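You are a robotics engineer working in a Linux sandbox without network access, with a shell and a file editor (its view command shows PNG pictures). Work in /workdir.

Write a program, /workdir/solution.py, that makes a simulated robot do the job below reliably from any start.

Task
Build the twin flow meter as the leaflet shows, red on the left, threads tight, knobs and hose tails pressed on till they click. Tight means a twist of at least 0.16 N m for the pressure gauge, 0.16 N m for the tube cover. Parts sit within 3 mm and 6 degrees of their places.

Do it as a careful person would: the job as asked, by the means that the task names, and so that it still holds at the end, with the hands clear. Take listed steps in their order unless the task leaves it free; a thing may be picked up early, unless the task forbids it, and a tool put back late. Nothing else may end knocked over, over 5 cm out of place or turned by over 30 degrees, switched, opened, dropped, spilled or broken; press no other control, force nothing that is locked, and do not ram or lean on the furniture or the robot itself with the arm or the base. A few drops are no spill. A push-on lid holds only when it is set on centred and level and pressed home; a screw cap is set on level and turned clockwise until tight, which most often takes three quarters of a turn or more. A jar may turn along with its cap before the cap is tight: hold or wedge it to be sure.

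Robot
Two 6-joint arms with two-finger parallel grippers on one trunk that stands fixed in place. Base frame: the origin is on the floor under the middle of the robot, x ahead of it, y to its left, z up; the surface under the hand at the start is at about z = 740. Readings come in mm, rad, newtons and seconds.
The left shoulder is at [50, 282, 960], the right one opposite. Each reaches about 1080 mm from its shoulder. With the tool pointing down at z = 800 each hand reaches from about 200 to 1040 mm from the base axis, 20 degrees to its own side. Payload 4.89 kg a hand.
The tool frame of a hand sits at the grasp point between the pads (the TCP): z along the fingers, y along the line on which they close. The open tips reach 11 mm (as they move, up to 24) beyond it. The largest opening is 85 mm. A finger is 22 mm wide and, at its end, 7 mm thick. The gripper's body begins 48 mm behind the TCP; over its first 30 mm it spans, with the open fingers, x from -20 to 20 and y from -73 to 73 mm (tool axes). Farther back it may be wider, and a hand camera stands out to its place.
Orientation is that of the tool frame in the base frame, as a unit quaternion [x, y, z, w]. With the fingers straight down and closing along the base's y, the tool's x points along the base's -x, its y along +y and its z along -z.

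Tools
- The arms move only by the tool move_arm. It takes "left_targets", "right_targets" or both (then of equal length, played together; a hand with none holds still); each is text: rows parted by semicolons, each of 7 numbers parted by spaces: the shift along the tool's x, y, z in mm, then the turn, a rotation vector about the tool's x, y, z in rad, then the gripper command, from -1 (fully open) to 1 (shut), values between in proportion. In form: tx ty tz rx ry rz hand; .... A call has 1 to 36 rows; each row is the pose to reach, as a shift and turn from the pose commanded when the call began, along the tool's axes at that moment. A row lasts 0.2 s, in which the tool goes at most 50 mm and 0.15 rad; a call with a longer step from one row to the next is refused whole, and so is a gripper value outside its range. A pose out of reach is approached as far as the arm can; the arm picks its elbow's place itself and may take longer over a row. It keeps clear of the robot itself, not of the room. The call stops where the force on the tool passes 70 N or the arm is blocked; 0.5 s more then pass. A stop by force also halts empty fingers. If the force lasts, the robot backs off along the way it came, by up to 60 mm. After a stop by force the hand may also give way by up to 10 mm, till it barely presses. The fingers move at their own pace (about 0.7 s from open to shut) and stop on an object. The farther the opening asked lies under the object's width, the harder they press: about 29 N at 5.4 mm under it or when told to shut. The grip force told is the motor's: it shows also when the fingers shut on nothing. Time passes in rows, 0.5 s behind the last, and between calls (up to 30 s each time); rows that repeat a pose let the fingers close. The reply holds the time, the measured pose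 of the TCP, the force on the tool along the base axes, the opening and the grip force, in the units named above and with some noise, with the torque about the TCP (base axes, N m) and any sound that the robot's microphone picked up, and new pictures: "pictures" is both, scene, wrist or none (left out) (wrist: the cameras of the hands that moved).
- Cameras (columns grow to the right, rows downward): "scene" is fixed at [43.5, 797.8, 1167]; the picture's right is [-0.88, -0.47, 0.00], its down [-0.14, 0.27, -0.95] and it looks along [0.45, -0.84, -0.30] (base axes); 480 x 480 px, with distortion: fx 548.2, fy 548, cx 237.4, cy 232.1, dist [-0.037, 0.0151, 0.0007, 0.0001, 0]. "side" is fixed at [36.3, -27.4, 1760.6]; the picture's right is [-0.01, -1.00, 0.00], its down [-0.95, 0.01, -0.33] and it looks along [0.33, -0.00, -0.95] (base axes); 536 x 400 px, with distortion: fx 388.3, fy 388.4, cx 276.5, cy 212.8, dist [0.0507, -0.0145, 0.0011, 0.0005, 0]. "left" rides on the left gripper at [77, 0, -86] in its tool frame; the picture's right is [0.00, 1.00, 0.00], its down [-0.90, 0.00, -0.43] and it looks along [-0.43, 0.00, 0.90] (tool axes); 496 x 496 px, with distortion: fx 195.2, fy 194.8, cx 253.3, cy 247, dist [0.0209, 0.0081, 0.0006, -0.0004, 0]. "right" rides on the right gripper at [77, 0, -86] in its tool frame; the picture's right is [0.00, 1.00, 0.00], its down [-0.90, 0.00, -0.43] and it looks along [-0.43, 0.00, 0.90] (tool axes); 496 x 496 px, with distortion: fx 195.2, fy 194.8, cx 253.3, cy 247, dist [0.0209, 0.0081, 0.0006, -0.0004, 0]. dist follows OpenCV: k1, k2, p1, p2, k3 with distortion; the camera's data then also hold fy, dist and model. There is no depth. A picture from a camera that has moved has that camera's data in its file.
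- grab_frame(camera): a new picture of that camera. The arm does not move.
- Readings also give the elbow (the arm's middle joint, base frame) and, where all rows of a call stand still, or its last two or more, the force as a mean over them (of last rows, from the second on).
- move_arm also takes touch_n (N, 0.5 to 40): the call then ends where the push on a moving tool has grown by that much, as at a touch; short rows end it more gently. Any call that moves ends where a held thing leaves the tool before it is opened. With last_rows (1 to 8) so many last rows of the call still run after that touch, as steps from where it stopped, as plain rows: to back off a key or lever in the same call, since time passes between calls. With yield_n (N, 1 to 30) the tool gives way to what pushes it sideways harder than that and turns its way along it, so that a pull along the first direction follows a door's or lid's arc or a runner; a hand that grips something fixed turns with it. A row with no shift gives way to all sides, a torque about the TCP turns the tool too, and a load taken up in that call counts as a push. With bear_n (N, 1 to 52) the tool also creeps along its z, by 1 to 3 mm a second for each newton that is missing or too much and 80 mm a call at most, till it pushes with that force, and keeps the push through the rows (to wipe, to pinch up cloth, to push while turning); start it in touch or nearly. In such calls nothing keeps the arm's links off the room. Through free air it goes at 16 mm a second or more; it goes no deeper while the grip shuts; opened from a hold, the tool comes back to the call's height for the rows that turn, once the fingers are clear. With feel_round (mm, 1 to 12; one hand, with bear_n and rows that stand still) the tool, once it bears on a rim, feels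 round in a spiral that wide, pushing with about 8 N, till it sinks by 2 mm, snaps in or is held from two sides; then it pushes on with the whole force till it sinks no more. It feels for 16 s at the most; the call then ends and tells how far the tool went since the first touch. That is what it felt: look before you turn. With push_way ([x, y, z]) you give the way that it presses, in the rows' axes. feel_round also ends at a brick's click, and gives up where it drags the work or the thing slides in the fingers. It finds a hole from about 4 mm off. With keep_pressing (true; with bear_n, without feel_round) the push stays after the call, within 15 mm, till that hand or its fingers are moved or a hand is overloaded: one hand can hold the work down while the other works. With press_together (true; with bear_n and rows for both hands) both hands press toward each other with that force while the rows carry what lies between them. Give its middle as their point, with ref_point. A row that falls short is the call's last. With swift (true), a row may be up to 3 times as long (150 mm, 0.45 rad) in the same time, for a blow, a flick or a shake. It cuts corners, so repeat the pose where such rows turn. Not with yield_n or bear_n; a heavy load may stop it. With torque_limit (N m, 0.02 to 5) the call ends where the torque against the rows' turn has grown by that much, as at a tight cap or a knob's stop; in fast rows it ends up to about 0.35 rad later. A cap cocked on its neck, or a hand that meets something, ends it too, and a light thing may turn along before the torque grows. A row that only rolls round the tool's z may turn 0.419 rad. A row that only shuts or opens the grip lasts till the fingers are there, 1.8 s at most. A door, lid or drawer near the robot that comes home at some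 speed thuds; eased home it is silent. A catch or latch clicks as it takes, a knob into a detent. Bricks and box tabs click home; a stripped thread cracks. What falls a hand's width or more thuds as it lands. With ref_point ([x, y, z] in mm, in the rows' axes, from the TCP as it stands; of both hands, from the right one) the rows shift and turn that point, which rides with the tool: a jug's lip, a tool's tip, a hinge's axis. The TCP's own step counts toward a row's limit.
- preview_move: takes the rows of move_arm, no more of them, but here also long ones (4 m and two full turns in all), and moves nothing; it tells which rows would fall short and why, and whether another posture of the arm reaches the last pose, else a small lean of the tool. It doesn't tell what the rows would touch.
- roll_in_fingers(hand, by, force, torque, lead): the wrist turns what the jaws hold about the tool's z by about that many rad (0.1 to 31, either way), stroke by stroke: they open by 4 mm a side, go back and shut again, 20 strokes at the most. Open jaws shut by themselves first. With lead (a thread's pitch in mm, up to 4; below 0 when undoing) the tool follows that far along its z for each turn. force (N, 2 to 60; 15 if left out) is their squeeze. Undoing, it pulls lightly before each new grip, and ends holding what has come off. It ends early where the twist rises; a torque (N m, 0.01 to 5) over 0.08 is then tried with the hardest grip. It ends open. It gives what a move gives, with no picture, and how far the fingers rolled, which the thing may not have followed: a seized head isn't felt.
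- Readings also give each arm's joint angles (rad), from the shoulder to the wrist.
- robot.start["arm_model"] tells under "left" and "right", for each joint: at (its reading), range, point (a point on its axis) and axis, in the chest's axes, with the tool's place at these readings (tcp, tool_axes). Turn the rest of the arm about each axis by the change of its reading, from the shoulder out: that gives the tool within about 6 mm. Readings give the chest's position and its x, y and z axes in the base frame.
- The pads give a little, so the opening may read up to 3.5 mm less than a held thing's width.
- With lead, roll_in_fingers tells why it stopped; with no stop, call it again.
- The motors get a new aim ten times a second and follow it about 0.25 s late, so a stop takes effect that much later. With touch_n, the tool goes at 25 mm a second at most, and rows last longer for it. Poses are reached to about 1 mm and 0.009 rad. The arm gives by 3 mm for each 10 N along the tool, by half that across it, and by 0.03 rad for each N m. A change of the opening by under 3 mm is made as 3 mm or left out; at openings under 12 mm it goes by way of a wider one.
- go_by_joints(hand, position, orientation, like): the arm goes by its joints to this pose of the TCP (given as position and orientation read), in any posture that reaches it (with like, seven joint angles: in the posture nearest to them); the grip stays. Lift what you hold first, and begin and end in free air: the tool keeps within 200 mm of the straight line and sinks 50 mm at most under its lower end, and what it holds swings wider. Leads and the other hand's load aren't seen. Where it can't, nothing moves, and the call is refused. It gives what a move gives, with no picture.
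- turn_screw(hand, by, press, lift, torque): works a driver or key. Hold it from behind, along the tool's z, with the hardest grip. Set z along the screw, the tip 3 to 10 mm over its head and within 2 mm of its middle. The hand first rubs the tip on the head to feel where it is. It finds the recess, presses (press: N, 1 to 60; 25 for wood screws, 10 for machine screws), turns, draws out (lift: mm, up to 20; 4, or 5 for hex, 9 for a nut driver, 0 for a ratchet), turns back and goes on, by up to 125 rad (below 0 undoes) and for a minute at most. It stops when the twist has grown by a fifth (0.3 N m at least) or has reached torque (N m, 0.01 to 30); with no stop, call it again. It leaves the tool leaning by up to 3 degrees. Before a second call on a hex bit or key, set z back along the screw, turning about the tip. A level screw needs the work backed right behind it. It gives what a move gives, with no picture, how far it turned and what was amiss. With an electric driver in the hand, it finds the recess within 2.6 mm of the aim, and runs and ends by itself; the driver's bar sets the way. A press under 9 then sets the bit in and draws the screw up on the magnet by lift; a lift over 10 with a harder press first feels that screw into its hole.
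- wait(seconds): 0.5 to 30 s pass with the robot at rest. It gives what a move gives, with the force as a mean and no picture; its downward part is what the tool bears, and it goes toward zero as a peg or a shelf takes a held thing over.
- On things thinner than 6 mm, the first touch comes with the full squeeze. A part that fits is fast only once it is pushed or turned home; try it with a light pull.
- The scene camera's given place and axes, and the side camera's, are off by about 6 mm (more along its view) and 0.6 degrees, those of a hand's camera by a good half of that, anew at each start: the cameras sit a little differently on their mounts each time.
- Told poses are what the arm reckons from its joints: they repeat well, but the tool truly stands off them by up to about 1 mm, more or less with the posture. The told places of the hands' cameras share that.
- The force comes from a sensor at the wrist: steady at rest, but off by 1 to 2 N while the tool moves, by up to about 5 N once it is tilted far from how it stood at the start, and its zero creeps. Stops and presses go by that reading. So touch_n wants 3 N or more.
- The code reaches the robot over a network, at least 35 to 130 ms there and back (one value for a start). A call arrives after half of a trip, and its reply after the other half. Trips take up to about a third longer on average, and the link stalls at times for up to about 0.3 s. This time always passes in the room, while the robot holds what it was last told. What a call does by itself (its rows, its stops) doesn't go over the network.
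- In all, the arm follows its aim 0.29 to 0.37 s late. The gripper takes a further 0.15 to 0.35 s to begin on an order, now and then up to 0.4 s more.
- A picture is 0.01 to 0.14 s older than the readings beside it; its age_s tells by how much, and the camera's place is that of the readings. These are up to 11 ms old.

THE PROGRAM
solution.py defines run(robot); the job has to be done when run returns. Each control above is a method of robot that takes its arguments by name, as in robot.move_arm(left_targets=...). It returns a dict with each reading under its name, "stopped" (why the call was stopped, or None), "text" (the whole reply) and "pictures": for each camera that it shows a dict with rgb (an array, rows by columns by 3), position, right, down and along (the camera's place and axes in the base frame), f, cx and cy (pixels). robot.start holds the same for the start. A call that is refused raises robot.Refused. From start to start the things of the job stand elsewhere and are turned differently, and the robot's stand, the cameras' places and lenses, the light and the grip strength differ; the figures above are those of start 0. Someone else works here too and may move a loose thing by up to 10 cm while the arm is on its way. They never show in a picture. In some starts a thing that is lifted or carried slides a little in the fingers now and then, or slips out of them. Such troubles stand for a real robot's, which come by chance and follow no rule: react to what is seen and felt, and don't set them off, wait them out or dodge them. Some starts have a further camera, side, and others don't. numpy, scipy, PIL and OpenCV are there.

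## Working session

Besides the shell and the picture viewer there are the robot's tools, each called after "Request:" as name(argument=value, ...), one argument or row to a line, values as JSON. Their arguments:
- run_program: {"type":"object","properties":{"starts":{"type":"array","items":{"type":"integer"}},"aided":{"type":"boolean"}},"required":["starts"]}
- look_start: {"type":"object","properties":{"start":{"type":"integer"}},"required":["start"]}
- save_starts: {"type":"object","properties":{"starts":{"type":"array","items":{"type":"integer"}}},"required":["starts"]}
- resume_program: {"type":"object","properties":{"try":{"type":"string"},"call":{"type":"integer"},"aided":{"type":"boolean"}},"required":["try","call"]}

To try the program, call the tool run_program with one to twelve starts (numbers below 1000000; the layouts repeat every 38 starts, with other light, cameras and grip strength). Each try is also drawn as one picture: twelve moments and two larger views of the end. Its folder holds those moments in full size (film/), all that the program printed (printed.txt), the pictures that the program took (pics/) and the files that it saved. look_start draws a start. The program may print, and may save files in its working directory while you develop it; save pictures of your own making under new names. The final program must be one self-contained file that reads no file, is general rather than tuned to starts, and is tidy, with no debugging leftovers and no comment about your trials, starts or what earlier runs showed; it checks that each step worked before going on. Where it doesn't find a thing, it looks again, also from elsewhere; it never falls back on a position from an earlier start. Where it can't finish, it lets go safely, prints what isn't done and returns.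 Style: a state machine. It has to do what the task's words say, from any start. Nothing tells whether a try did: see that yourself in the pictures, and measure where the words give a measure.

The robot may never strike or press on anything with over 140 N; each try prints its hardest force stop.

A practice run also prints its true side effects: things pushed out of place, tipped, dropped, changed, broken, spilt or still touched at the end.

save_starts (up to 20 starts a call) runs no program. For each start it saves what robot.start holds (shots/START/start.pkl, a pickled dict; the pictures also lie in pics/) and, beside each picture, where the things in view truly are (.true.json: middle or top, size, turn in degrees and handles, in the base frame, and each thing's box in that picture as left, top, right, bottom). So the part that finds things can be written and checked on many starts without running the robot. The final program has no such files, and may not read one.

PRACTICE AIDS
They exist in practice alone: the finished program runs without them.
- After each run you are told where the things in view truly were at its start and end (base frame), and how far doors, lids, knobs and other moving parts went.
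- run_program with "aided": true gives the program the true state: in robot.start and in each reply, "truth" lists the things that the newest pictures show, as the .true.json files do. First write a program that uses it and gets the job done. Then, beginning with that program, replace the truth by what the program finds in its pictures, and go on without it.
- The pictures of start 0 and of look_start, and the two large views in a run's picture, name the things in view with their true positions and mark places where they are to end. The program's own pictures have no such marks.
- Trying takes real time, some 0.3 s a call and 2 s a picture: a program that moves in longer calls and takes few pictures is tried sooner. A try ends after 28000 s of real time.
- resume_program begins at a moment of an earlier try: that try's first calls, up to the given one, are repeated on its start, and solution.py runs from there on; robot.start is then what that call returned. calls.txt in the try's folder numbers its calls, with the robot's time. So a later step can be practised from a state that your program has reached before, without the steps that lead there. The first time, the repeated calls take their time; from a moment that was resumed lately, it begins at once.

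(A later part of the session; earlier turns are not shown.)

```bash
cd /workdir && cat src/d_views.py src/e_parts.py
```

```text
# --------------------------------------------------------------------------
# Pictures
# --------------------------------------------------------------------------

# Ranges of hue (degrees), saturation and value, after white balance.
COLOURS = {
    "red": ((-14, 12), (0.45, 2), (0.08, 2)),
    "green": ((118, 158), (0.39, 2), (0.10, 2)),
    "brass": ((35, 58), (0.42, 2), (0.10, 2)),
    "bronze": ((27, 36), (0.33, 0.60), (0.15, 2)),
    "dark": ((-99, 399), (-1, 0.26), (-1, 0.33)),
    "white": ((-99, 399), (-1, 0.14), (0.50, 2)),
    "clear": ((-99, 399), (-1, 2), (-1, 2)),
    "blue mat": ((208, 234), (0.24, 0.55), (0.15, 2)),
    "green mat": ((128, 165), (0.14, 0.33), (0.18, 2)),
    "yellow mat": ((40, 49), (0.42, 0.63), (0.40, 2)),
    "table": ((-99, 399), (-1, 0.11), (0.33, 2)),
}
COLOUR_SOFTNESS = (4, 0.08, 0.06)
MATS = ("blue mat", "green mat", "yellow mat")
USEFUL_ROWS = 376        # below these, a hand camera sees only its gripper


def sample(image, pixels, interpolation=cv2.INTER_LINEAR):
    """The image's values at any array of pixel positions; zero outside of it."""
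    flat = pixels.reshape(-1, 2).astype(np.float32)
    values = cv2.remap(image, np.resize(flat, (len(flat) // 512 + 1, 512, 2)), None, interpolation)
    return np.float32(values.reshape(-1, *image.shape[2:])[:len(flat)]).reshape(pixels.shape[:-1] + image.shape[2:])


def colour_cast(pixels):
    """A camera's tint, as the grey things among these pixels suggest it."""
    pale = pixels[(pixels.max(1) < 250) & (pixels.min(1) > 70)]
    tints, cast = pale / pale.mean(1, keepdims=True), np.ones(3, np.float32)
    for tolerance in (0.32, 0.2, 0.12):
        grey = tints[np.ptp(tints / cast, axis=1) < tolerance]
        if len(grey) > 200:
            cast = np.median(grey, axis=0)
    return cast


class View:
    """A white-balanced picture of a hand camera, with the calibrated pose of that camera."""

    def __init__(self, hand, picture):
        self.hand = hand
        self.focal = np.array([picture["f"], picture["fy"]], np.float32)
        self.middle = np.array([picture["cx"], picture["cy"]], np.float32)
        self.distortion = [float(k) for k in picture["dist"][:4]]
        axes = np.column_stack([picture[name] for name in ("right", "down", "along")])
        self.told = Pose(np.array(picture["position"], float), Rotation.from_matrix(axes).as_matrix())
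        self.correct(hand.mount)
        rgb = np.float32(picture["rgb"][:USEFUL_ROWS])
        self.unhidden = np.zeros(rgb.shape[:2], np.uint8)
        self.unhidden[4:-6, 4:-4] = 1
        for box in finger_boxes(hand.width):
            outline = self.project(hand.pose.to_base(lattice(*box).reshape(-1, 3)))
            cv2.fillConvexPoly(self.unhidden, cv2.convexHull(outline.round().astype(np.int32)), 0)
        hand.casts.append(colour_cast(rgb[self.unhidden > 0][::7]))
        self.image = cv2.convertScaleAbs(rgb / np.median(hand.casts, axis=0))
        self.maps = {}

    def correct(self, mount):
        """Applies the mount's error: a shift in mm and a turn in hundredths of a rad."""
        self.place = self.told.to_base(mount[:3])
        self.axes = self.told.axes @ turn(mount[3:] / 100)

    def project(self, points):
        local = (points - self.place.astype(points.dtype)) @ self.axes.astype(points.dtype)
        depth = np.maximum(local[..., 2], 1)
        x, y = np.clip(local[..., 0] / depth, -2, 2), np.clip(local[..., 1] / depth, -2, 2)
        k1, k2, p1, p2 = self.distortion
        r2 = x * x + y * y
        gain = 1 + r2 * (k1 + k2 * r2) + 2 * (p1 * y + p2 * x)
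        return np.stack([x * gain + p2 * r2, y * gain + p1 * r2], -1) * self.focal + self.middle

    def shows(self, points):
        return sample(self.unhidden, self.project(points), cv2.INTER_NEAREST) > 0

    def colour(self, name, pixels):
        """How well each of these pixels has that colour, from 0 to 1."""
        if name not in self.maps:
            hsv = cv2.cvtColor(cv2.GaussianBlur(np.float32(self.image), (0, 0), 0.6) / 255, cv2.COLOR_RGB2HSV)
            hsv[..., 0] = (hsv[..., 0] + 60) % 360 - 60
            fit = 255
            for channel, (low, high), softness in zip(cv2.split(hsv), COLOURS[name], COLOUR_SOFTNESS):
                fit = fit * np.clip(np.minimum(channel - low, high - channel) / softness + 1, 0, 1)
            self.maps[name] = cv2.convertScaleAbs(fit)
        return sample(self.maps[name], pixels) / 255


def colour_shares(views, grid, names, nearness):
    """For each colour and each place of a grid, the share of views that show it there; near views count most."""
    grid = np.float32(grid)
    shares, total = dict.fromkeys(names, 0), 1e-6
    for view in views:
        pixels = view.project(grid)
        weight = sample(view.unhidden, pixels, cv2.INTER_NEAREST) * (200 / norm(grid - np.float32(view.place))) ** nearness
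        total += weight
        for name in shares:
            shares[name] += weight * view.colour(name, pixels)
    return {name: share / total for name, share in shares.items()}


class Outline(NamedTuple):
    """Points on edges as one view sees them, their outward normals, and how much each counts."""
    points: np.ndarray
    normals: np.ndarray
    weights: np.ndarray
    colours: tuple = ()


def find_edges(view, outline, reach):
    """Searches across each outline point; gives the edges' pixels, their normals and weights."""
    pixels = view.project(outline.points)
    along = unit(view.project(outline.points + 0.1 * unit(np.cross(outline.normals, outline.points - view.place))) - pixels)
    across = along[:, ::-1] * [1, -1]
    across *= np.sign(np.sum(across * (view.project(outline.points + outline.normals) - pixels), 1))[:, None]
    steps = np.arange(-reach - 1, reach + 1.01, 0.5)
    line = pixels[:, None] + steps[:, None] * across[:, None]
    colours = sum(sample(view.image, line + k * along[:, None], cv2.INTER_CUBIC) for k in (-0.7, 0, 0.7)) / 3
    slope = norm(colours[:, 2:] - colours[:, :-2])
    before, here, after = slope[:, :-2], slope[:, 1:-1], slope[:, 2:]
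    peaks = np.where((here >= before) & (here >= after), here * np.exp(-0.7 * (steps[2:-2] / reach) ** 2), 0)
    for name, which in outline.colours:
        inside, outside = (view.colour(name, line[which, 2:-2] + k * across[which, None]) for k in (-1.5, 1.5))
        peaks[which] *= 0.15 + 0.85 * inside * (1 - 0.8 * outside * (name != "clear"))
    best = np.arange(len(pixels)), peaks.argmax(1)
    bend = np.minimum(before[best] - 2 * here[best] + after[best], -1e-6)
    shift = steps[2:-2][best[1]] + np.clip(0.25 * (before[best] - after[best]) / bend, -0.5, 0.5)
    return pixels + shift[:, None] * across, across, outline.weights * np.clip(peaks[best] / 10 - 0.25, 0, 1)


class Fit(NamedTuple):
    state: np.ndarray
    quality: float


def fit_edges(views, outline_of, start, spread, reaches):
    """Adjusts a state till its outlines lie on edges; gives it and the share of points that do.

    The spread tells how far each number of the state may be expected to lie from its start.
    """
    start, spread = np.array(start, float), np.array(spread, float)
    state = start

    def misses(trial):
        return np.concatenate([np.sum((view.project(outline_of(trial, view).points) - pixels) * across, 1)
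                               for view, (pixels, across, _) in zip(views, edges)])

    for reach in reaches:
        edges = [find_edges(view, outline_of(state, view), reach) for view in views]
        weights = np.concatenate([weight for _, _, weight in edges])
        miss = misses(state)
        slopes = np.column_stack([(misses(state + 0.01 * way) - miss) / 0.01 for way in np.eye(len(state))])
        step = np.zeros(len(state))
        for _ in range(5):
            robust = weights / (1 + ((miss + slopes @ step) / (0.25 * reach)) ** 2)
            normal = slopes.T @ (slopes * robust[:, None]) + np.diag(spread ** -2)
            step = -np.linalg.solve(normal, slopes.T @ (robust * miss) + (state - start) / spread ** 2)
        state = state + step
    expected = sum(outline_of(state, view).weights.sum() for view in views)
    return Fit(state, weights @ np.exp(-misses(state) ** 2) / max(expected, 8))


# --------------------------------------------------------------------------
# Finding the block
# --------------------------------------------------------------------------

def rectangle_edges(x, y, count):
    shares = np.linspace(0.12, 0.88, count)
    points = [(np.interp(t, (0, 1), x), side, 0) for side in y for t in shares]
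    points += [(side, np.interp(t, (0, 1), y), 0) for side in x for t in shares]
    return np.array(points), np.repeat([[0, -1, 0], [0, 1, 0], [-1, 0, 0], [1, 0, 0]], count, 0)


FACE_POINTS, FACE_NORMALS = map(np.vstack, zip(
    rectangle_edges((-46.8, 46.8), (-104.2, 104.2), 12),
    rectangle_edges((-42, -16), (10, 22), 4),
    rectangle_edges((-42, -16), (-22, -10), 4)))


def block_pose(state):
    """The block's state is the middle of its top and its turn in hundredths of a rad."""
    return Pose(state[:3], turn(UP * state[3] / 100))


def block_state(pose):
    return np.array([*pose.place, 100 * math.atan2(pose.axes[1, 0], pose.axes[0, 0])])


def block_outline(state, view):
    """The edges of the block's top and of the red and green patches on it."""
    if len(state) > 4:
        view.correct(state[4:])
    pose = block_pose(state)
    points = pose.to_base(FACE_POINTS)
    return Outline(points, FACE_NORMALS @ pose.axes.T, view.shows(points) * 1.0)


def search_block(view, height):
    """Looks for a red and a green patch side by side; gives the best block state and its quality."""
    grid = lattice(np.arange(100, 750), np.arange(-500, 500), [height])[:, :, 0]
    pixels = view.project(np.float32(grid))
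    patches = []
    for name in ("red", "green"):
        _, _, stats, middles = cv2.connectedComponentsWithStats(np.uint8(view.colour(name, pixels) > 0.5))
        sized = (stats[:, cv2.CC_STAT_AREA] > 100) & (stats[:, cv2.CC_STAT_AREA] < 520)
        patches.append([grid[0, 0] + (row, column, 0) for column, row in middles[sized]])
    fits = [Fit(np.zeros(4), 0)]
    for red, green in itertools.product(*patches):
        if abs(norm(red - green) - 32) < 7:
            ahead = np.cross(unit(red - green), UP)
            start = [*((red + green) / 2 + 29 * ahead), 100 * math.atan2(ahead[1], ahead[0])]
            fits.append(fit_edges([view], block_outline, start, (8, 8, 8, 10), (8, 6, 4, 3, 2, 1.5)))
    return max(fits, key=lambda fit: fit.quality)


def guess_mount(hand, views, height):
    """From views with the camera on opposite sides of the block, tells the camera's shift from the block's place."""
    seen = np.array([search_block(view, height).state for view in views])
    rows = [np.hstack([np.eye(3), -view.axes]) for view in views] + [np.eye(3, 6, 3) / 5]
    answer = np.linalg.lstsq(np.vstack(rows), [*seen[:, :3].ravel(), 0, 0, 0])[0]
    hand.mount = hand.mount + [*answer[3:], 0, 0, 0]
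    return np.array([*answer[:3], seen[:, 3].mean()])


def calibrate(hand, views, block, height_spread):
    """Fits the camera's mount and the block to several views of one hand; gives the block and the quality."""
    spread = (20, 20, height_spread, 10, 4, 4, 7, 0.8, 0.8, 0.8)
    start = np.array([*block, *hand.mount])
    state, quality = fit_edges(views, block_outline, start, spread, (9, 7, 5, 3, 2, 1.5, 1.5))
    hand.mount = state[4:]
    for view in views:
        view.correct(hand.mount)
    return Fit(state[:4], quality)


# --------------------------------------------------------------------------
# Finding the parts
# --------------------------------------------------------------------------

# Clear plastic draws what is behind it toward a grey; in judging that, brightness counts less than colour.
CLEAR_TINT = np.float32([125, 135, 138])
SUBDUED = np.float32(np.eye(3) - 0.6 / 3)


def silhouette(kind, foot, axis, eye):
    """Outline points of one or many poses of a part, their outward normals, and how much of each is seen.

    A point lies on a flank (end 0, flare to either side) or on the rounded rim at the low or high end
    (end -1 or 1), where the spread places it along the rim and a flare turns it into the corner.
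    """
    height, radius, rounding, end, spread, flare = kind.template
    along = np.sum((eye - foot) * axis, -1, keepdims=True)
    toward = eye - foot - along * axis
    off_axis = np.maximum(norm(toward), 1)[..., None]
    basis = np.stack([axis, toward / off_axis, np.cross(axis, toward / off_axis)], -2)
    rise = along - height
    reach = np.hypot(rise, off_axis)
    sideways = spread * abs(rise) / reach + flare
    perspective = (abs(flare) * radius / np.maximum(off_axis, radius))
    normals = unit(np.stack([end * off_axis / reach, perspective - end * rise / reach, sideways], -1))
    points = unit(normals * np.float32([0, 1, 1])) * (radius - rounding)[:, None] + normals * rounding[:, None]
    points[..., 0] += height
    low, high, widest = kind.widest[:3]
    exit_height = height + (np.sqrt(np.maximum(widest ** 2 - points[..., 2] ** 2, 0)) - points[..., 1]) * rise / off_axis
    behind = (radius < widest) & (np.maximum(height, exit_height) > low + 0.5) & (np.minimum(height, exit_height) < high - 0.5)
    behind |= (off_axis < radius) & (end * rise <= 0)
    behind |= (height < kind.sunk) & (axis[..., 2:] > 0.95)
    lengths = np.where(end == 0, off_axis / reach, np.hypot(1, spread * rise / reach) / np.hypot(1, spread))
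    return foot[..., None, :] + points @ basis, normals @ basis, ~behind * lengths


def part_outline(part, view):
    points, normals, seen = silhouette(part.kind, part.foot, part.axis, view.place)
    return Outline(points, normals, seen * view.shows(points), part.kind.colours)


def likeness(kind, feet, axes, views, margin):
    """For many poses: the evidence along their outlines, and its mean from 0 to 1.

    An outline is borne out where the right colour lies just inside of it and another just outside.
    """
    totals, counts = np.zeros((2, len(kind.colours), len(feet)))
    for view in views:
        points, normals, seen = silhouette(kind, np.float32(feet), np.float32(axes), np.float32(view.place))
        step = np.float32(margin * norm(feet[0] - view.place) / view.focal[0])
        inner = view.project(points - normals * np.minimum(step, 0.7 * kind.template[1])[:, None])
        outer = view.project(points + normals * step)
        seen = seen * sample(view.unhidden, outer, cv2.INTER_NEAREST)
        around = sample(view.image, outer)
        change = sample(view.image, inner) - around
        for index, (name, which) in enumerate(kind.colours):
            if name == "clear":
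                veil, shift = (CLEAR_TINT - around[:, which]) @ SUBDUED, change[:, which] @ SUBDUED
                along = np.sum(shift * unit(veil), -1)
                stray = norm(shift - np.clip(along, 0, 0.7 * norm(veil))[..., None] * unit(veil))
                fit = np.clip(along / (2 + 0.2 * norm(veil)), 0, 1) / (1 + (stray / 15) ** 2)
            else:
                inside, outside = (view.colour(name, pixels[:, which]) for pixels in (inner, outer))
                fit = inside * np.minimum(norm(change[:, which]) / 45, 1) * (1 - 0.6 * outside)
            totals[index] += np.sum(fit * seen[:, which], 1)
            counts[index] += seen[:, which].sum(1)
    marker = [name for name, _ in kind.colours].index(kind.marker.colour)
    quality = np.sqrt(totals.sum(0) / (counts.sum(0) + 3) * totals[marker] / (counts[marker] + 3))
    return (quality - 0.2) * counts.sum(0) ** 0.3, quality


def nearest_views(views, point, count):
    return sorted((view for view in views if view.shows(point)), key=lambda view: norm(view.place - point))[:count]


RESTING_AXES = np.array([UP] * 4 + [heading(degrees) for degrees in range(0, 360, 12)] +
                        [unit(heading(degrees) + 1.4 * UP) for degrees in range(0, 360, 30)])


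def search_pose(kind, spot, views, floor, axes=RESTING_AXES):
    """Finds the pose most like the pictures, with the marker piece near a spot and the lowest point on the floor.

    Each axis starts a line of ever finer guesses, and the worse lines are dropped on the way.
    The floor is a range of heights.
    """
    random = np.random.default_rng(0)
    marker = kind.marker_height
    rims = np.array([(height - marker, piece.radius) for piece in kind.pieces for height in piece[:2]])
    spots = np.resize(spot, axes.shape)
    for lines, scale in ((24, 1), (14, 0.8), (8, 0.6), (5, 0.45), (4, 0.35), (3, 0.25), (2, 0.17), (1, 0.1)):
        count = len(axes)
        jitter = random.normal(0, 1, (2, count, 1 + 200 // (count + 2), 3))
        jitter[:, :, 0] = 0
        spots = (spots[:, None] + 4 * scale * jitter[0]).reshape(-1, 3)
        axes = unit(axes[:, None] + min(scale, 0.4) * 8 / kind.length * jitter[1]).reshape(-1, 3)
        under = np.min(np.column_stack([axes[:, 2], -norm(axes[:, :2])]) @ rims.T, 1)
        spots[:, 2] = np.clip(spots[:, 2] + under, *floor) - under
        evidence, quality = likeness(kind, spots - marker * axes, axes, views, 1.2 + 1.8 * scale)
        unsteady = np.clip(5 * np.minimum(abs(axes[:, 2]), norm(axes[:, :2])) - 1, 0, 1)
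        evidence *= 1 - np.where((axes[:, 2] > 0) & (kind.most_lean > 30), 0.03, 0.25) * unsteady
        best = evidence.reshape(count, -1).argmax(1) + np.arange(count) * jitter.shape[2]
        best = best[np.argsort(-evidence[best])[:lines]]
        spots, axes = spots[best], axes[best]
        if quality.max() < 0.3 - 0.12 * scale:
            break
    return Part(kind, spots[0] - marker * axes[0], axes[0], quality[best[0]])


def fit_part(part, views, shift=(3, 3, 3), tilt=(15, 15), reaches=(3, 2, 1.5, 1.5)):
    """Fits a part to edges; it may shift by some mm, and tilt upward and sideways by some hundredths of a rad."""
    ways = upright_frame(part.axis)[:, :2]

    def posed(state):
        axis = unit(part.axis + ways @ state[3:] / 100)
        return Part(part.kind, part.middle + state[:3] - axis * part.kind.length / 2, axis)

    state, _ = fit_edges(views, lambda state, view: part_outline(posed(state), view), np.zeros(5), (*shift, *tilt), reaches)
    fitted = posed(state)
    fitted.quality = quality_of(fitted, views)
    return fitted


def quality_of(part, views):
    return likeness(part.kind, part.foot[None], part.axis[None], views, 1.4)[1][0]


def bore_sign(knob, views):
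    """Above zero if the knob's foot shows the dark bore, below zero if it shows a plain face."""
    ring = 7.5 * np.array([heading(degrees) for degrees in range(0, 360, 30)]) @ upright_frame(knob.axis).T
    middle = knob.foot + np.vstack([0.25 * ring, np.zeros(3)])
    total = 0
    for view in views:
        facing = unit(knob.foot - view.place) @ knob.axis
        if facing > 0.25 and view.shows(knob.foot):
            inner, outer = (sample(view.image, view.project(points)).max(1) for points in (middle, knob.foot + ring))
            total += (0.8 - np.mean(inner) / np.median(outer)) * (facing * 200 / norm(knob.foot - view.place)) ** 2
    return total


def right_way_up(part, views):
    """Tells a knob's foot from its top, which the outline does not."""
    if part.kind in (RED_KNOB, GREEN_KNOB):
        return max((part, part.flipped()), key=lambda sense: bore_sign(sense, views))
    return part


def sharpness(part, view):
    """How far the corners at a part's top stand out, in a close view from the side."""
    points, normals, _, _ = part_outline(part, view)
    _, _, _, end, _, flare = part.kind.template
    lines = points[:, None] + np.linspace(-2.5, 2, 19)[:, None] * normals[:, None]
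    tints = unit(sample(view.image, view.project(lines)) + 10)
    from_inside, from_outside = norm(tints - tints[:, :1]), norm(tints - tints[:, -1:])
    filled = np.mean(from_outside / (from_inside + from_outside + 1e-6), axis=1)
    return filled[(end > 0) & (flare != 0)].mean() - 0.7 * filled[(end > 0) & (flare == 0)].mean()


def is_seated(step, block, view):
    """Whether a view shows the step's part in its seat."""
    kind = step.kind
    if step.fastening is Fastening.DROP:
        top = block.to_base((step.x, step.y, step.home + kind.length) + lattice((-2, 0, 2), (-2, 0, 2), [0]))
        return view.colour(kind.widest.colour, view.project(top)).mean() > 0.3
    feet = block.to_base([(step.x, step.y, height) for height in np.arange(step.home - 3, step.entered + 4, 0.5)])
    return likeness(kind, feet, np.resize(UP, feet.shape), [view], 1.2)[1].max() > 0.8 * kind.least_quality


def blobs(grid, share, radius, allowed):
    """The places of a grid where a colour's share forms a blob of that radius, the clearest first."""
    size = 0.6 * radius / norm(grid[1, 0, 0] - grid[0, 0, 0])
    heat = ndimage.gaussian_filter(share, (size, size, 1))
    heat = (heat - 0.7 * ndimage.gaussian_filter(heat, (2 * size, 2 * size, 0))) * allowed
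    flat = heat.max(2)
    while flat.max() > 0.02:
        row, column = map(int, np.unravel_index(flat.argmax(), flat.shape))
        yield grid[row, column, heat[row, column].argmax()]
        cv2.circle(flat, (column, row), round(3 + size), 0, -1)
```

```bash
cd /workdir && cat src/f_bench.py src/g_grasps.py
```

```text
# --------------------------------------------------------------------------
# The bench
# --------------------------------------------------------------------------

# The bench's frame has its origin in the middle of the blue mat's top, with x away from the robot.
TABLE_BOX = ((-160, -900, -60), (330, 900, -MAT_HEIGHT))
MAT_BOXES = [((-125, low, -MAT_HEIGHT), (125, high, 0)) for low, high in ((-205, 205), (230, 700), (-700, -230))]
GAP_MIDDLE = 217.5
HOLDERS = {kind: [(x, y, 16, radius) for y in ys] for kind, x, ys, radius in (
    (GAUGE, 85, [0], 9), (TAIL, 20, [143, -143], 8.5), (TUBE, 88, [110, -110], 12.5), (COVER, 80, [175, -175], 13))}
LEAFLET_FOOT, LEAFLET_NORMAL = np.array([135.5, 0, -MAT_HEIGHT]), unit(np.array([-265.0, 0, 193]))
TALLEST_NEIGHBOUR = 105.0
ROBOT_PLATE = ((-300, -600, 0), (155, 600, 830))


def find_mat(views, block):
    """The bench's frame, from the blue mat as the nearest views show it."""
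    grid = np.float32(block.place + lattice(np.arange(-250, 350), np.arange(-400, 400), [-BLOCK_HEIGHT])[:, :, 0])
    blue = np.uint8(colour_shares(views, grid, ["blue mat"], 8)["blue mat"] > 0.6)
    contours, _ = cv2.findContours(cv2.morphologyEx(blue, cv2.MORPH_OPEN, np.ones((9, 9))),
                                   cv2.RETR_EXTERNAL, cv2.CHAIN_APPROX_SIMPLE)
    for (column, row), size, degrees in map(cv2.minAreaRect, contours):
        if norm(np.sort(size) - (249, 409)) < 15:
            return Pose(grid[0, 0] + (row, column, 0), turn(-UP * math.radians((degrees + 45) % 90 - 45)))
    raise Trouble("the blue mat is not to be seen")


class Bench:
    """What stands where: block, mats, holders, the neighbours' things, and the loose and the mounted parts."""

    def __init__(self, block, mat):
        self.block, self.mat = block, mat
        self.loose, self.mounted = [], []
        self.cells = mat.to_base(lattice(np.arange(-123, 124, 3), np.arange(-468, 469, 3), [0])[:, :, 0])
        self.clutter = np.zeros(self.cells.shape[:2], np.float32)

    def parts(self):
        return self.loose + [part.carried_to(self.block) for part in self.mounted]

    def without(self, part):
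        bench = copy.copy(self)
        bench.loose = [other for other in self.loose if other is not part]
        return bench

    def transit_floor(self):
        """The height above which hands and loads pass over everything."""
        return 20 + max([self.mat.place[2] + TALLEST_NEIGHBOUR] + [part.extent()[1] for part in self.parts()])

    def support(self, points):
        """The height of the table, mat or block under each point."""
        heights = self.mat.place[2] - MAT_HEIGHT
        for pose, boxes in ((self.mat, MAT_BOXES), (self.block, BLOCK_BOXES[:1])):
            local = pose.to_local(points)[..., :2]
            for low, high in boxes:
                heights = np.where(np.all((local > low[:2]) & (local < high[:2]), -1), pose.place[2] + high[2], heights)
        return heights

    def floor_range(self, spot, kind):
        """The heights between which the lowest point of a part at this spot can lie."""
        offsets = np.linspace(-1, 1, 7) * (kind.length / 2 + 3)
        heights = self.support(spot + lattice(offsets, offsets, [0]))
        heights = heights[heights <= max(spot[2], heights.min())]
        return heights.min() - 1, heights.max() + 5

    def solids(self, near, reach=190):
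        """Distance functions of all that comes within reach of a point."""
        def in_frame(pose, distance, *shape):
            return lambda points: distance(pose.to_local(points), *shape)

        solids = [partial(box_distance, low=ROBOT_PLATE[0], high=ROBOT_PLATE[1])]
        solids += [in_frame(self.mat, lambda local: (local - LEAFLET_FOOT) @ LEAFLET_NORMAL)]
        for pose, boxes, posts in ((self.mat, [TABLE_BOX] + MAT_BOXES, sum(HOLDERS.values(), [])),
                                   (self.block, BLOCK_BOXES, FITTINGS)):
            solids += [in_frame(pose, box_distance, *box) for box in boxes]
            solids += [in_frame(pose, cylinder_distance, np.array([x, y, 0]), UP, height, radius)
                       for x, y, height, radius in posts]
        solids += [part.distance for part in self.parts()]
        return [solid for solid in solids if solid(near) < reach]

    def intrusion(self, points):
        """How deep the points dip, all told, into what seems to stand on the neighbouring mats."""
        local = self.mat.to_local(points)
        heights = sample(self.clutter, ((local - self.mat.to_local(self.cells[0, 0])) / 3)[..., 1::-1])
        return np.sum(np.clip(heights - local[..., 2], 0, 15) * (heights > 0))

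    def bare_pixels(self, view):
        """Where a view shows the smooth, plain colour of a neighbouring mat."""
        image = np.log(cv2.GaussianBlur(np.float32(view.image), (0, 0), 1.0) + 15)
        tint = image - image.mean(2, keepdims=True)
        cells = self.cells[::3, ::3]
        pixels = view.project(cells[view.shows(cells)])
        plain = np.zeros(image.shape[:2], bool)
        for name in MATS if len(pixels) else ():
            examples = sample(tint, pixels)[view.colour(name, pixels) > 0.3]
            if len(examples) > 10:
                plain |= norm(tint - np.median(examples, 0)) < 0.13
        smooth = norm(cv2.morphologyEx(image, cv2.MORPH_GRADIENT, np.ones((3, 3)))) < 0.14
        return np.float32(plain & smooth & (view.image.max(2) > 45))

    def map_clutter(self, views):
        """Estimates heights on the neighbouring mats: a place is free if bare mat is seen through it."""
        beside = abs(self.mat.to_local(self.cells)[..., 1]) > 233
        levels = np.arange(2, TALLEST_NEIGHBOUR, 4)
        grid = np.float32(self.cells[beside][:, None] + np.outer(levels, UP))
        free, weight, count = np.zeros((3, *grid.shape[:2]))
        for view in views:
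            eye, pixels = np.float32(view.place), view.project(grid)
            behind = self.mat.to_local(eye + (grid - eye) * (eye[2] - self.mat.place[2]) / (eye - grid)[..., 2:])
            on_mat = (abs(behind[..., 0]) < 122) & (abs(abs(behind[..., 1]) - GAP_MIDDLE) > 16)
            seen = on_mat * sample(view.unhidden, pixels, cv2.INTER_NEAREST) / norm(grid - eye) ** 2
            free += seen * sample(self.bare_pixels(view), pixels)
            weight += seen
            count += seen > 0
        gain = np.cumsum((0.45 * np.exp(-levels / 60) - free / (weight + 1e-12)) * np.minimum(count / 3, 1) - 0.03, 1)
        heights = np.zeros_like(self.clutter)
        heights[beside] = (levels[gain.argmax(1)] + 2) * (gain.max(1) > 0.3)
        for part in self.loose:
            heights[np.min([part.distance(self.cells + UP * level) for level in (0, 10, 20)], 0) < 9] = 0
        heights = cv2.morphologyEx(heights, cv2.MORPH_CLOSE, np.ones((5, 5)))
        self.clutter = cv2.GaussianBlur(cv2.dilate(heights, np.ones((5, 5))), (0, 0), 1.0)

    def settled(self, part, views):
        """A part that all but stands or lies on something flat is taken to do just that, if the pictures allow."""
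        kind, level = part.kind, self.support(part.at(np.linspace(0.2, 0.8, 3) * part.kind.length))
        if part.lean < 17:
            axis = UP
        elif abs(part.lean - 90) < 17 and np.ptp(level) == 0:
            axis = unit(part.axis * [1, 1, 0])
        else:
            return part
        flat = Part(kind, part.middle - axis * kind.length / 2, axis)
        floors = self.support(flat.points() * 0.7 + flat.middle * 0.3)
        drops = np.array([floors.min(), floors.max()]) + self.holder_lift(flat) - flat.extent()[0]
        flat.foot = flat.foot + UP * drops[abs(drops).argmin()]
        flat = fit_part(flat, views, (3, 3, 0.05), (0.05, 0.05 if flat.lean < 45 else 15))
        close = norm(flat.middle - part.middle) < 3.5 and degrees_between(flat.axis, part.axis) < 2 + 260 / kind.length
        return flat if close or flat.quality > part.quality - 0.1 else part

    def in_holder(self, part):
        place = self.mat.to_local(part.foot)[:2]
        return part.lean < 8 and any(math.dist(place, holder[:2]) < 6 for holder in HOLDERS.get(part.kind, ()))

    def holder_lift(self, part):
        return {GAUGE: 4, TAIL: 2}.get(part.kind, 0) * self.in_holder(part)

    def taken(self, point):
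        """Whether the point lies in the block, over its coloured patches, or in a part that is known."""
        return (block_distance(self.block, point) < 2 or any(part.distance(point) < 1 for part in self.parts())
                or box_distance(self.block.to_local(point), (-46, -26, 0), (-12, 26, 30)) < 0)

    def credit(self, part):
        """By how much a sighting passes; parts are often in their holders, seldom far off or on the block."""
        x, y, _ = self.mat.to_local(part.middle)
        if not -165 < x < 126 or self.taken(part.middle):
            return -1
        on_block = part.extent()[0] > self.block.place[2] - 25
        return (part.quality - part.kind.least_quality
                + 0.15 * self.in_holder(part) - 0.3 * on_block - 0.0012 * max(abs(y) - 215, 0))

    def convincing(self, sightings):
        """The sightings that pass, the best first, and none twice."""
        kept = []
        for part in sorted(sightings, key=self.credit, reverse=True):
            if self.credit(part) > 0 and all(other.distance(part.at(part.kind.marker_height)) > 1
                                             and other.distance(part.middle) > 1 for other in kept):
                kept.append(part)
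        return kept

    def find_parts(self, views, wanted):
        """Looks for a part of each wanted kind, the large ones first; it looks on while one is in doubt."""
        grid = self.mat.to_base(lattice(np.arange(-168, 130, 3), np.arange(-399, 400, 3), np.arange(-7, 54, 3)))
        shares = colour_shares(views, grid, {kind.marker.colour for kind in wanted}, 4)
        rise = grid[..., 2] - self.support(grid)
        self.loose = []
        for kind in sorted(dict.fromkeys(wanted), key=lambda kind: -kind.radius):
            in_holders = [self.mat.to_base((x, y, kind.marker_height + 1)) for x, y, _, _ in HOLDERS.get(kind, ())]
            spots = blobs(grid, shares[kind.marker.colour], kind.marker.radius,
                          (rise > 1) & (rise < kind.marker_height + kind.radius + 15))
            count, sightings = wanted.count(kind), []
            for index, spot in enumerate(itertools.chain(in_holders, itertools.islice(spots, 150))):
                if index > 14 and sum(self.credit(part) > 0.17 for part in sightings) >= count:
                    break
                near = nearest_views(views, spot, 6)
                if len(near) > 1 and not self.taken(spot):
                    part = search_pose(kind, spot, near, self.floor_range(spot, kind))
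                    if part.quality > 0.8 * kind.least_quality:
                        sightings = self.convincing(sightings + [fit_part(part, near)])
            self.loose += [self.refined(part, nearest_views(views, part.middle, 6), views)
                           for part in sightings[:count]]

    def refined(self, part, views, seen_in):
        part = right_way_up(self.settled(part, views), views)
        part.seen_in = seen_in
        return part

    def hides(self, part, view):
        """Whether the block or another part stands between a part and the camera."""
        ray = np.linspace(part.middle, view.place, 50)[3:]
        gaps = [other.distance(ray) for other in self.parts() if other is not part]
        return np.min(gaps + [block_distance(self.block, ray)]) < 4

    def look_closer(self, part, fresh):
        """Puts a better fit in place of a loose part, from fresh views of one hand and its earlier ones.

        Gives None if the fresh views do not bear the part out.
        """
        kind = part.kind
        earlier = [view for view in part.seen_in if view.hand is fresh[0].hand and not self.hides(part, view)]
        fresh = [view for view in fresh if not self.hides(part, view)] or fresh
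        views = fresh + nearest_views(earlier, part.middle, 3)
        rival = search_pose(kind, part.at(kind.marker_height), views, self.floor_range(part.middle, kind))
        own, rival = (self.refined(fit_part(guess, views), views, part.seen_in) for guess in (part, rival))
        best = rival if rival.quality > own.quality + 0.06 else own
        if min(quality_of(best, fresh) / 0.8, quality_of(best, fresh[-1:]) / 0.4) < kind.least_quality:
            return None
        self.loose[self.loose.index(part)] = best
        return best
# --------------------------------------------------------------------------
# Choosing grasps and placements
# --------------------------------------------------------------------------

MOST_TILT = 47.0
OTHER_ARM_POSTS = np.array([[60.0, 420.0], [50.0, 282.0]])


class Purpose(Enum):
    SEAT = auto()
    PASS_ON = auto()
    MOVE = auto()


class Grasp(NamedTuple):
    cost: float
    pose: Pose
    width: float         # of the part between the pads
    gap: float           # opening on the way in
    standoff: float      # length of the straight way in
    purpose: Purpose
    part: Part = None


def variants(cost, tips, axes, width, standoff, purpose):
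    """One way to hold a part, with the camera to either side and with a wide or a narrow opening."""
    place = tips - axes[:, 2] * tip_length(width)
    return [Grasp(cost + extra + 5 * (purpose is Purpose.PASS_ON and side > 0), Pose(place, axes * [side, side, 1]),
                  width, width + play, standoff, purpose)
            for side in (1, -1) for play, extra in ((10, 0), (6, 4))]


def side_depths(kind):
    """How far the tips may go past the axis of a lying part, each with its cost."""
    deepest = min(kind.radius - 2, kind.radius / 2 + 0.6)
    return [(deepest, 0), (0.65 * deepest, 6)]


def flank_grasps(kind, pitch):
    """Ways to hold a part by its flanks, in its own frame, with the tool at so many degrees to its axis."""
    z = -turn(LEFT * math.radians(pitch)) @ UP
    axes = np.column_stack([np.cross(LEFT, z), LEFT, z])
    balance = kind.marker_height if kind is TAIL else kind.length / 2
    ways = []
    if pitch <= kind.most_lean:
        middle = (kind.end_grip + kind.length) / 2
        ways += [(0.4 * pitch + 1.5 * less + abs(aside),
                  UP * middle + z * (middle - kind.end_grip - less) + axes[:, 0] * aside, Purpose.SEAT)
                 for less in (0, 1.5, 3) for aside in ((0, 4, -4) if kind.radius < 15 else (0,))]
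    if pitch == 90:
        ways += [(15 + 2 * rank + extra, UP * height + z * depth, Purpose.PASS_ON)
                 for rank, height in enumerate(kind.side_grips) for depth, extra in side_depths(kind)]
    if pitch >= 40:
        corner = PAD_HALF_WIDTH * np.sign(90 - pitch) * axes[:, 0]
        ways += [(45 + extra, UP * (balance + shift) - AHEAD * depth - corner, Purpose.MOVE)
                 for shift in np.arange(-4, 4.5) * (1 + kind.length / 20) for depth, extra in side_depths(kind)]
    heights, surface = np.arange(0.5, kind.length), Part(kind, np.zeros(3), UP).points()
    for cost, tips, purpose in ways:
        x, _, beyond = Pose(tips, axes).to_local(np.outer(heights, UP)).T
        radii = kind.radii(heights) * (abs(x) < PAD_HALF_WIDTH) * (beyond < 0)
        touched = heights[radii > max(radii.max() - 2, 0)]
        if len(touched) >= 5:
            if purpose is Purpose.MOVE:
                cost += 0.5 * abs(touched.mean() - balance) + max(10 - len(touched), 0)
            standoff = 22 + min(max((tips - surface) @ z), 2 * kind.radius)
            yield from variants(cost, tips, axes, 2 * radii.max(), standoff, purpose)


def end_grasps(kind):
    """Ways to hold a short part by its two ends, in its own frame."""
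    if kind.length < 60:
        tips = UP * kind.length / 2 - AHEAD * side_depths(kind)[0][0]
        yield from variants(60, tips, frame(-AHEAD, LEFT), kind.length, 22 + 2 * kind.radius, Purpose.MOVE)


@cache
def local_grasps(kind):
    """All ways to hold a part in its own frame, in groups of one direction of approach."""
    groups = [flank_grasps(kind, pitch) for pitch in (0, 10, 20, 30, 40, 50, 60, 75, 90, 105, 120, 135)]
    return [group for group in map(list, groups + [end_grasps(kind)]) if group]


def gap_grasps(bench, part):
    """Ways to hold a small part that lies in a gap between the mats, with both fingers in that gap."""
    x, y, z = bench.mat.to_local(part.points()).T
    if part.kind.radius < 10 and np.ptp(x) < 60 and z.mean() < 2 and abs(abs(y.mean()) - GAP_MIDDLE) < 10:
        tips = bench.mat.to_base(((x.min() + x.max()) / 2, math.copysign(GAP_MIDDLE, y.mean()), max(z.mean() - 4, -8)))
        for grasp in variants(30, tips, frame(-UP, bench.mat.axes[:, 1]), np.ptp(x), 35, Purpose.MOVE):
            yield grasp._replace(part=part)


def grasps(part):
    """All ways to hold a part with the tool not too far from upright, in the base frame."""
    senses = [part, part.flipped()] if part.kind.symmetric else [part]
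    for sense, degrees in itertools.product(senses, range(0, 360, 15)):
        own = Pose(sense.foot, upright_frame(sense.axis) @ turn(UP * math.radians(degrees)))
        for group in local_grasps(part.kind):
            tilt = degrees_between(own.axes @ group[0].pose.axes[:, 2], -UP)
            for grasp in group if tilt <= MOST_TILT else ():
                yield grasp._replace(cost=grasp.cost + 0.15 * tilt + 0.002 * tilt ** 2, part=sense,
                                     pose=Pose(own.to_base(grasp.pose.place), own.axes @ grasp.pose.axes))


def cheapest_first(costs, surcharge):
    """Yields indices and totals in the order of cost plus surcharge, working out as few surcharges as it can."""
    queue = [(cost, index, False) for index, cost in enumerate(costs) if cost < math.inf]
    heapq.heapify(queue)
    while queue:
        cost, index, final = heapq.heappop(queue)
        if final:
            yield index, cost
        elif (extra := surcharge(index)) < math.inf:
            heapq.heappush(queue, (cost + extra, index, True))


def crowding(solids, points):
    """For sets of points, a cost that grows as they near the solids, and has no bound where they would touch."""
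    gaps = np.maximum([solid(points).min(-1) for solid in solids], 0)
    return np.where(gaps.min(0) > 0.5, np.sum(40 * np.exp(-gaps / 1.2) + 6 * np.exp(-gaps / 6), 0), math.inf)


def arm_strain(hand, pose):
    """A cost for turning to a pose and for nearing the arm's limits; without bound beyond them."""
    outliers = np.vstack([pose.to_base([(90, 0, -100), (0, 0, -100)]), hand.wrist_points(pose)])
    room = norm((outliers * -hand.mirror * [-1, 1, -1])[:, None, :2] - OTHER_ARM_POSTS).min()
    if room < 105 or not hand.reaches(pose):
        return math.inf
    roll = hand.roll(pose)
    return abs(roll - hand.roll(hand.pose)) + 8 * max(abs(roll) - 2.3, 0) + 0.3 * max(140 - room, 0)


def ranked_grasps(bench, hand, part):
    """Yields the grasps of a part that are free for a hand, the best first, with their full costs."""
    options, solids = [*grasps(part), *gap_grasps(bench, part)], bench.solids(part.middle)
    tips = np.array([grasp.pose.to_base(tip_points(round(grasp.gap))) for grasp in options])
    at_tips = crowding(bench.solids(part.middle, 40 + part.kind.length / 2), tips)

    def surcharge(index):
        grasp = options[index]
        strain = max(arm_strain(hand, grasp.pose.backed(distance)) for distance in (0, grasp.standoff))
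        if strain == math.inf:
            return strain
        points = grasp.pose.to_base(hand_points(round(grasp.gap)))
        sweep = np.vstack([points - grasp.pose.axes[:, 2] * distance for distance in (0, 12, grasp.standoff)])
        return strain + max(crowding(solids, sweep) - at_tips[index], 0) + 5 * math.sqrt(bench.intrusion(points))

    for index, cost in cheapest_first([grasp.cost for grasp in options] + at_tips, surcharge):
        yield options[index]._replace(cost=cost)


def peering_poses(bench, hand, point):
    """Yields free poses that bring the camera close over a point, the closest first."""
    solids, points, poses = bench.solids(point), hand_points(0), []
    for degrees, tilt in itertools.product(range(0, 360, 30), (0.3, 0)):
        axes = downward(degrees) @ turn(-LEFT * tilt)
        place = point - axes @ CAMERA_PLACE
        poses += [Pose(np.array([*place[:2], point[2] + height + tip_length(0)]), axes) for height in (12, 30, 50)]

    def surcharge(index):
        surface = poses[index].to_base(points)
        return arm_strain(hand, poses[index]) + 4 * crowding(solids, surface - 5 * UP) + 50 * bench.intrusion(surface)

    heights = [pose.to_base(CAMERA_PLACE)[2] - point[2] for pose in poses]
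    for index, cost in cheapest_first(heights, surcharge):
        if cost < 200:
            yield poses[index]


def placement(load, foot, axes):
    """The tool's pose that brings its load to a foot and to axes; their x is toward where the tool then points."""
    toward = UP if abs(load.axis[2]) < 0.9 else AHEAD
    tool = axes @ frame(load.axis, toward).T
    return Pose(foot - tool @ load.foot, tool)


def ranked_placements(bench, hand, targets):
    """Yields the tool's poses for targets of cost, foot and axes that are free for a hand, the best first."""
    def surcharge(index):
        pose = placement(hand.load, *targets[index][1:])
        strain = arm_strain(hand, pose)
        if strain == math.inf:
            return strain
        return strain + crowding(bench.solids(pose.place), pose.to_base(hand_points(round(hand.width + 8))) + 3 * UP)

    for index, _ in cheapest_first([cost for cost, _, _ in targets], surcharge):
        yield placement(hand.load, *targets[index][1:])


def free_spots(bench, kind, upright, origin):
    """Targets for putting a part down on the blue mat; those with room around them, away from its origin, cost least."""
    places = bench.mat.to_base(lattice(np.arange(-100, 101, 10), np.arange(-185, 186, 10), [0]).reshape(-1, 3))
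    solids = [solid for solid in bench.solids(bench.mat.place, 400) if solid(places + UP * 3).max() > 25]
    targets = []
    for degrees in range(0, 360, 30):
        axes = frame(UP, heading(degrees)) if upright else frame(heading(degrees), -UP)
        feet = places if upright else places + UP * kind.radius - axes[:, 2] * kind.length / 2
        spine = feet[:, None] + np.outer(np.linspace(3, kind.length - 3, 5), axes[:, 2])
        room = np.min([solid(spine).min(1) for solid in solids], axis=0) - kind.radius
        margin = (np.array([125, 205]) - abs(bench.mat.to_local(spine)[..., :2])).min((1, 2))
        costs = (1.5 * np.maximum(35 - room, 0) + 1.5 * np.maximum(35 - margin, 0)
                 + 0.2 * np.maximum(130 - norm(places - origin), 0))
        targets += [(cost, foot, axes) for cost, foot in zip(costs[room > 5], feet[room > 5])]
    return targets
```

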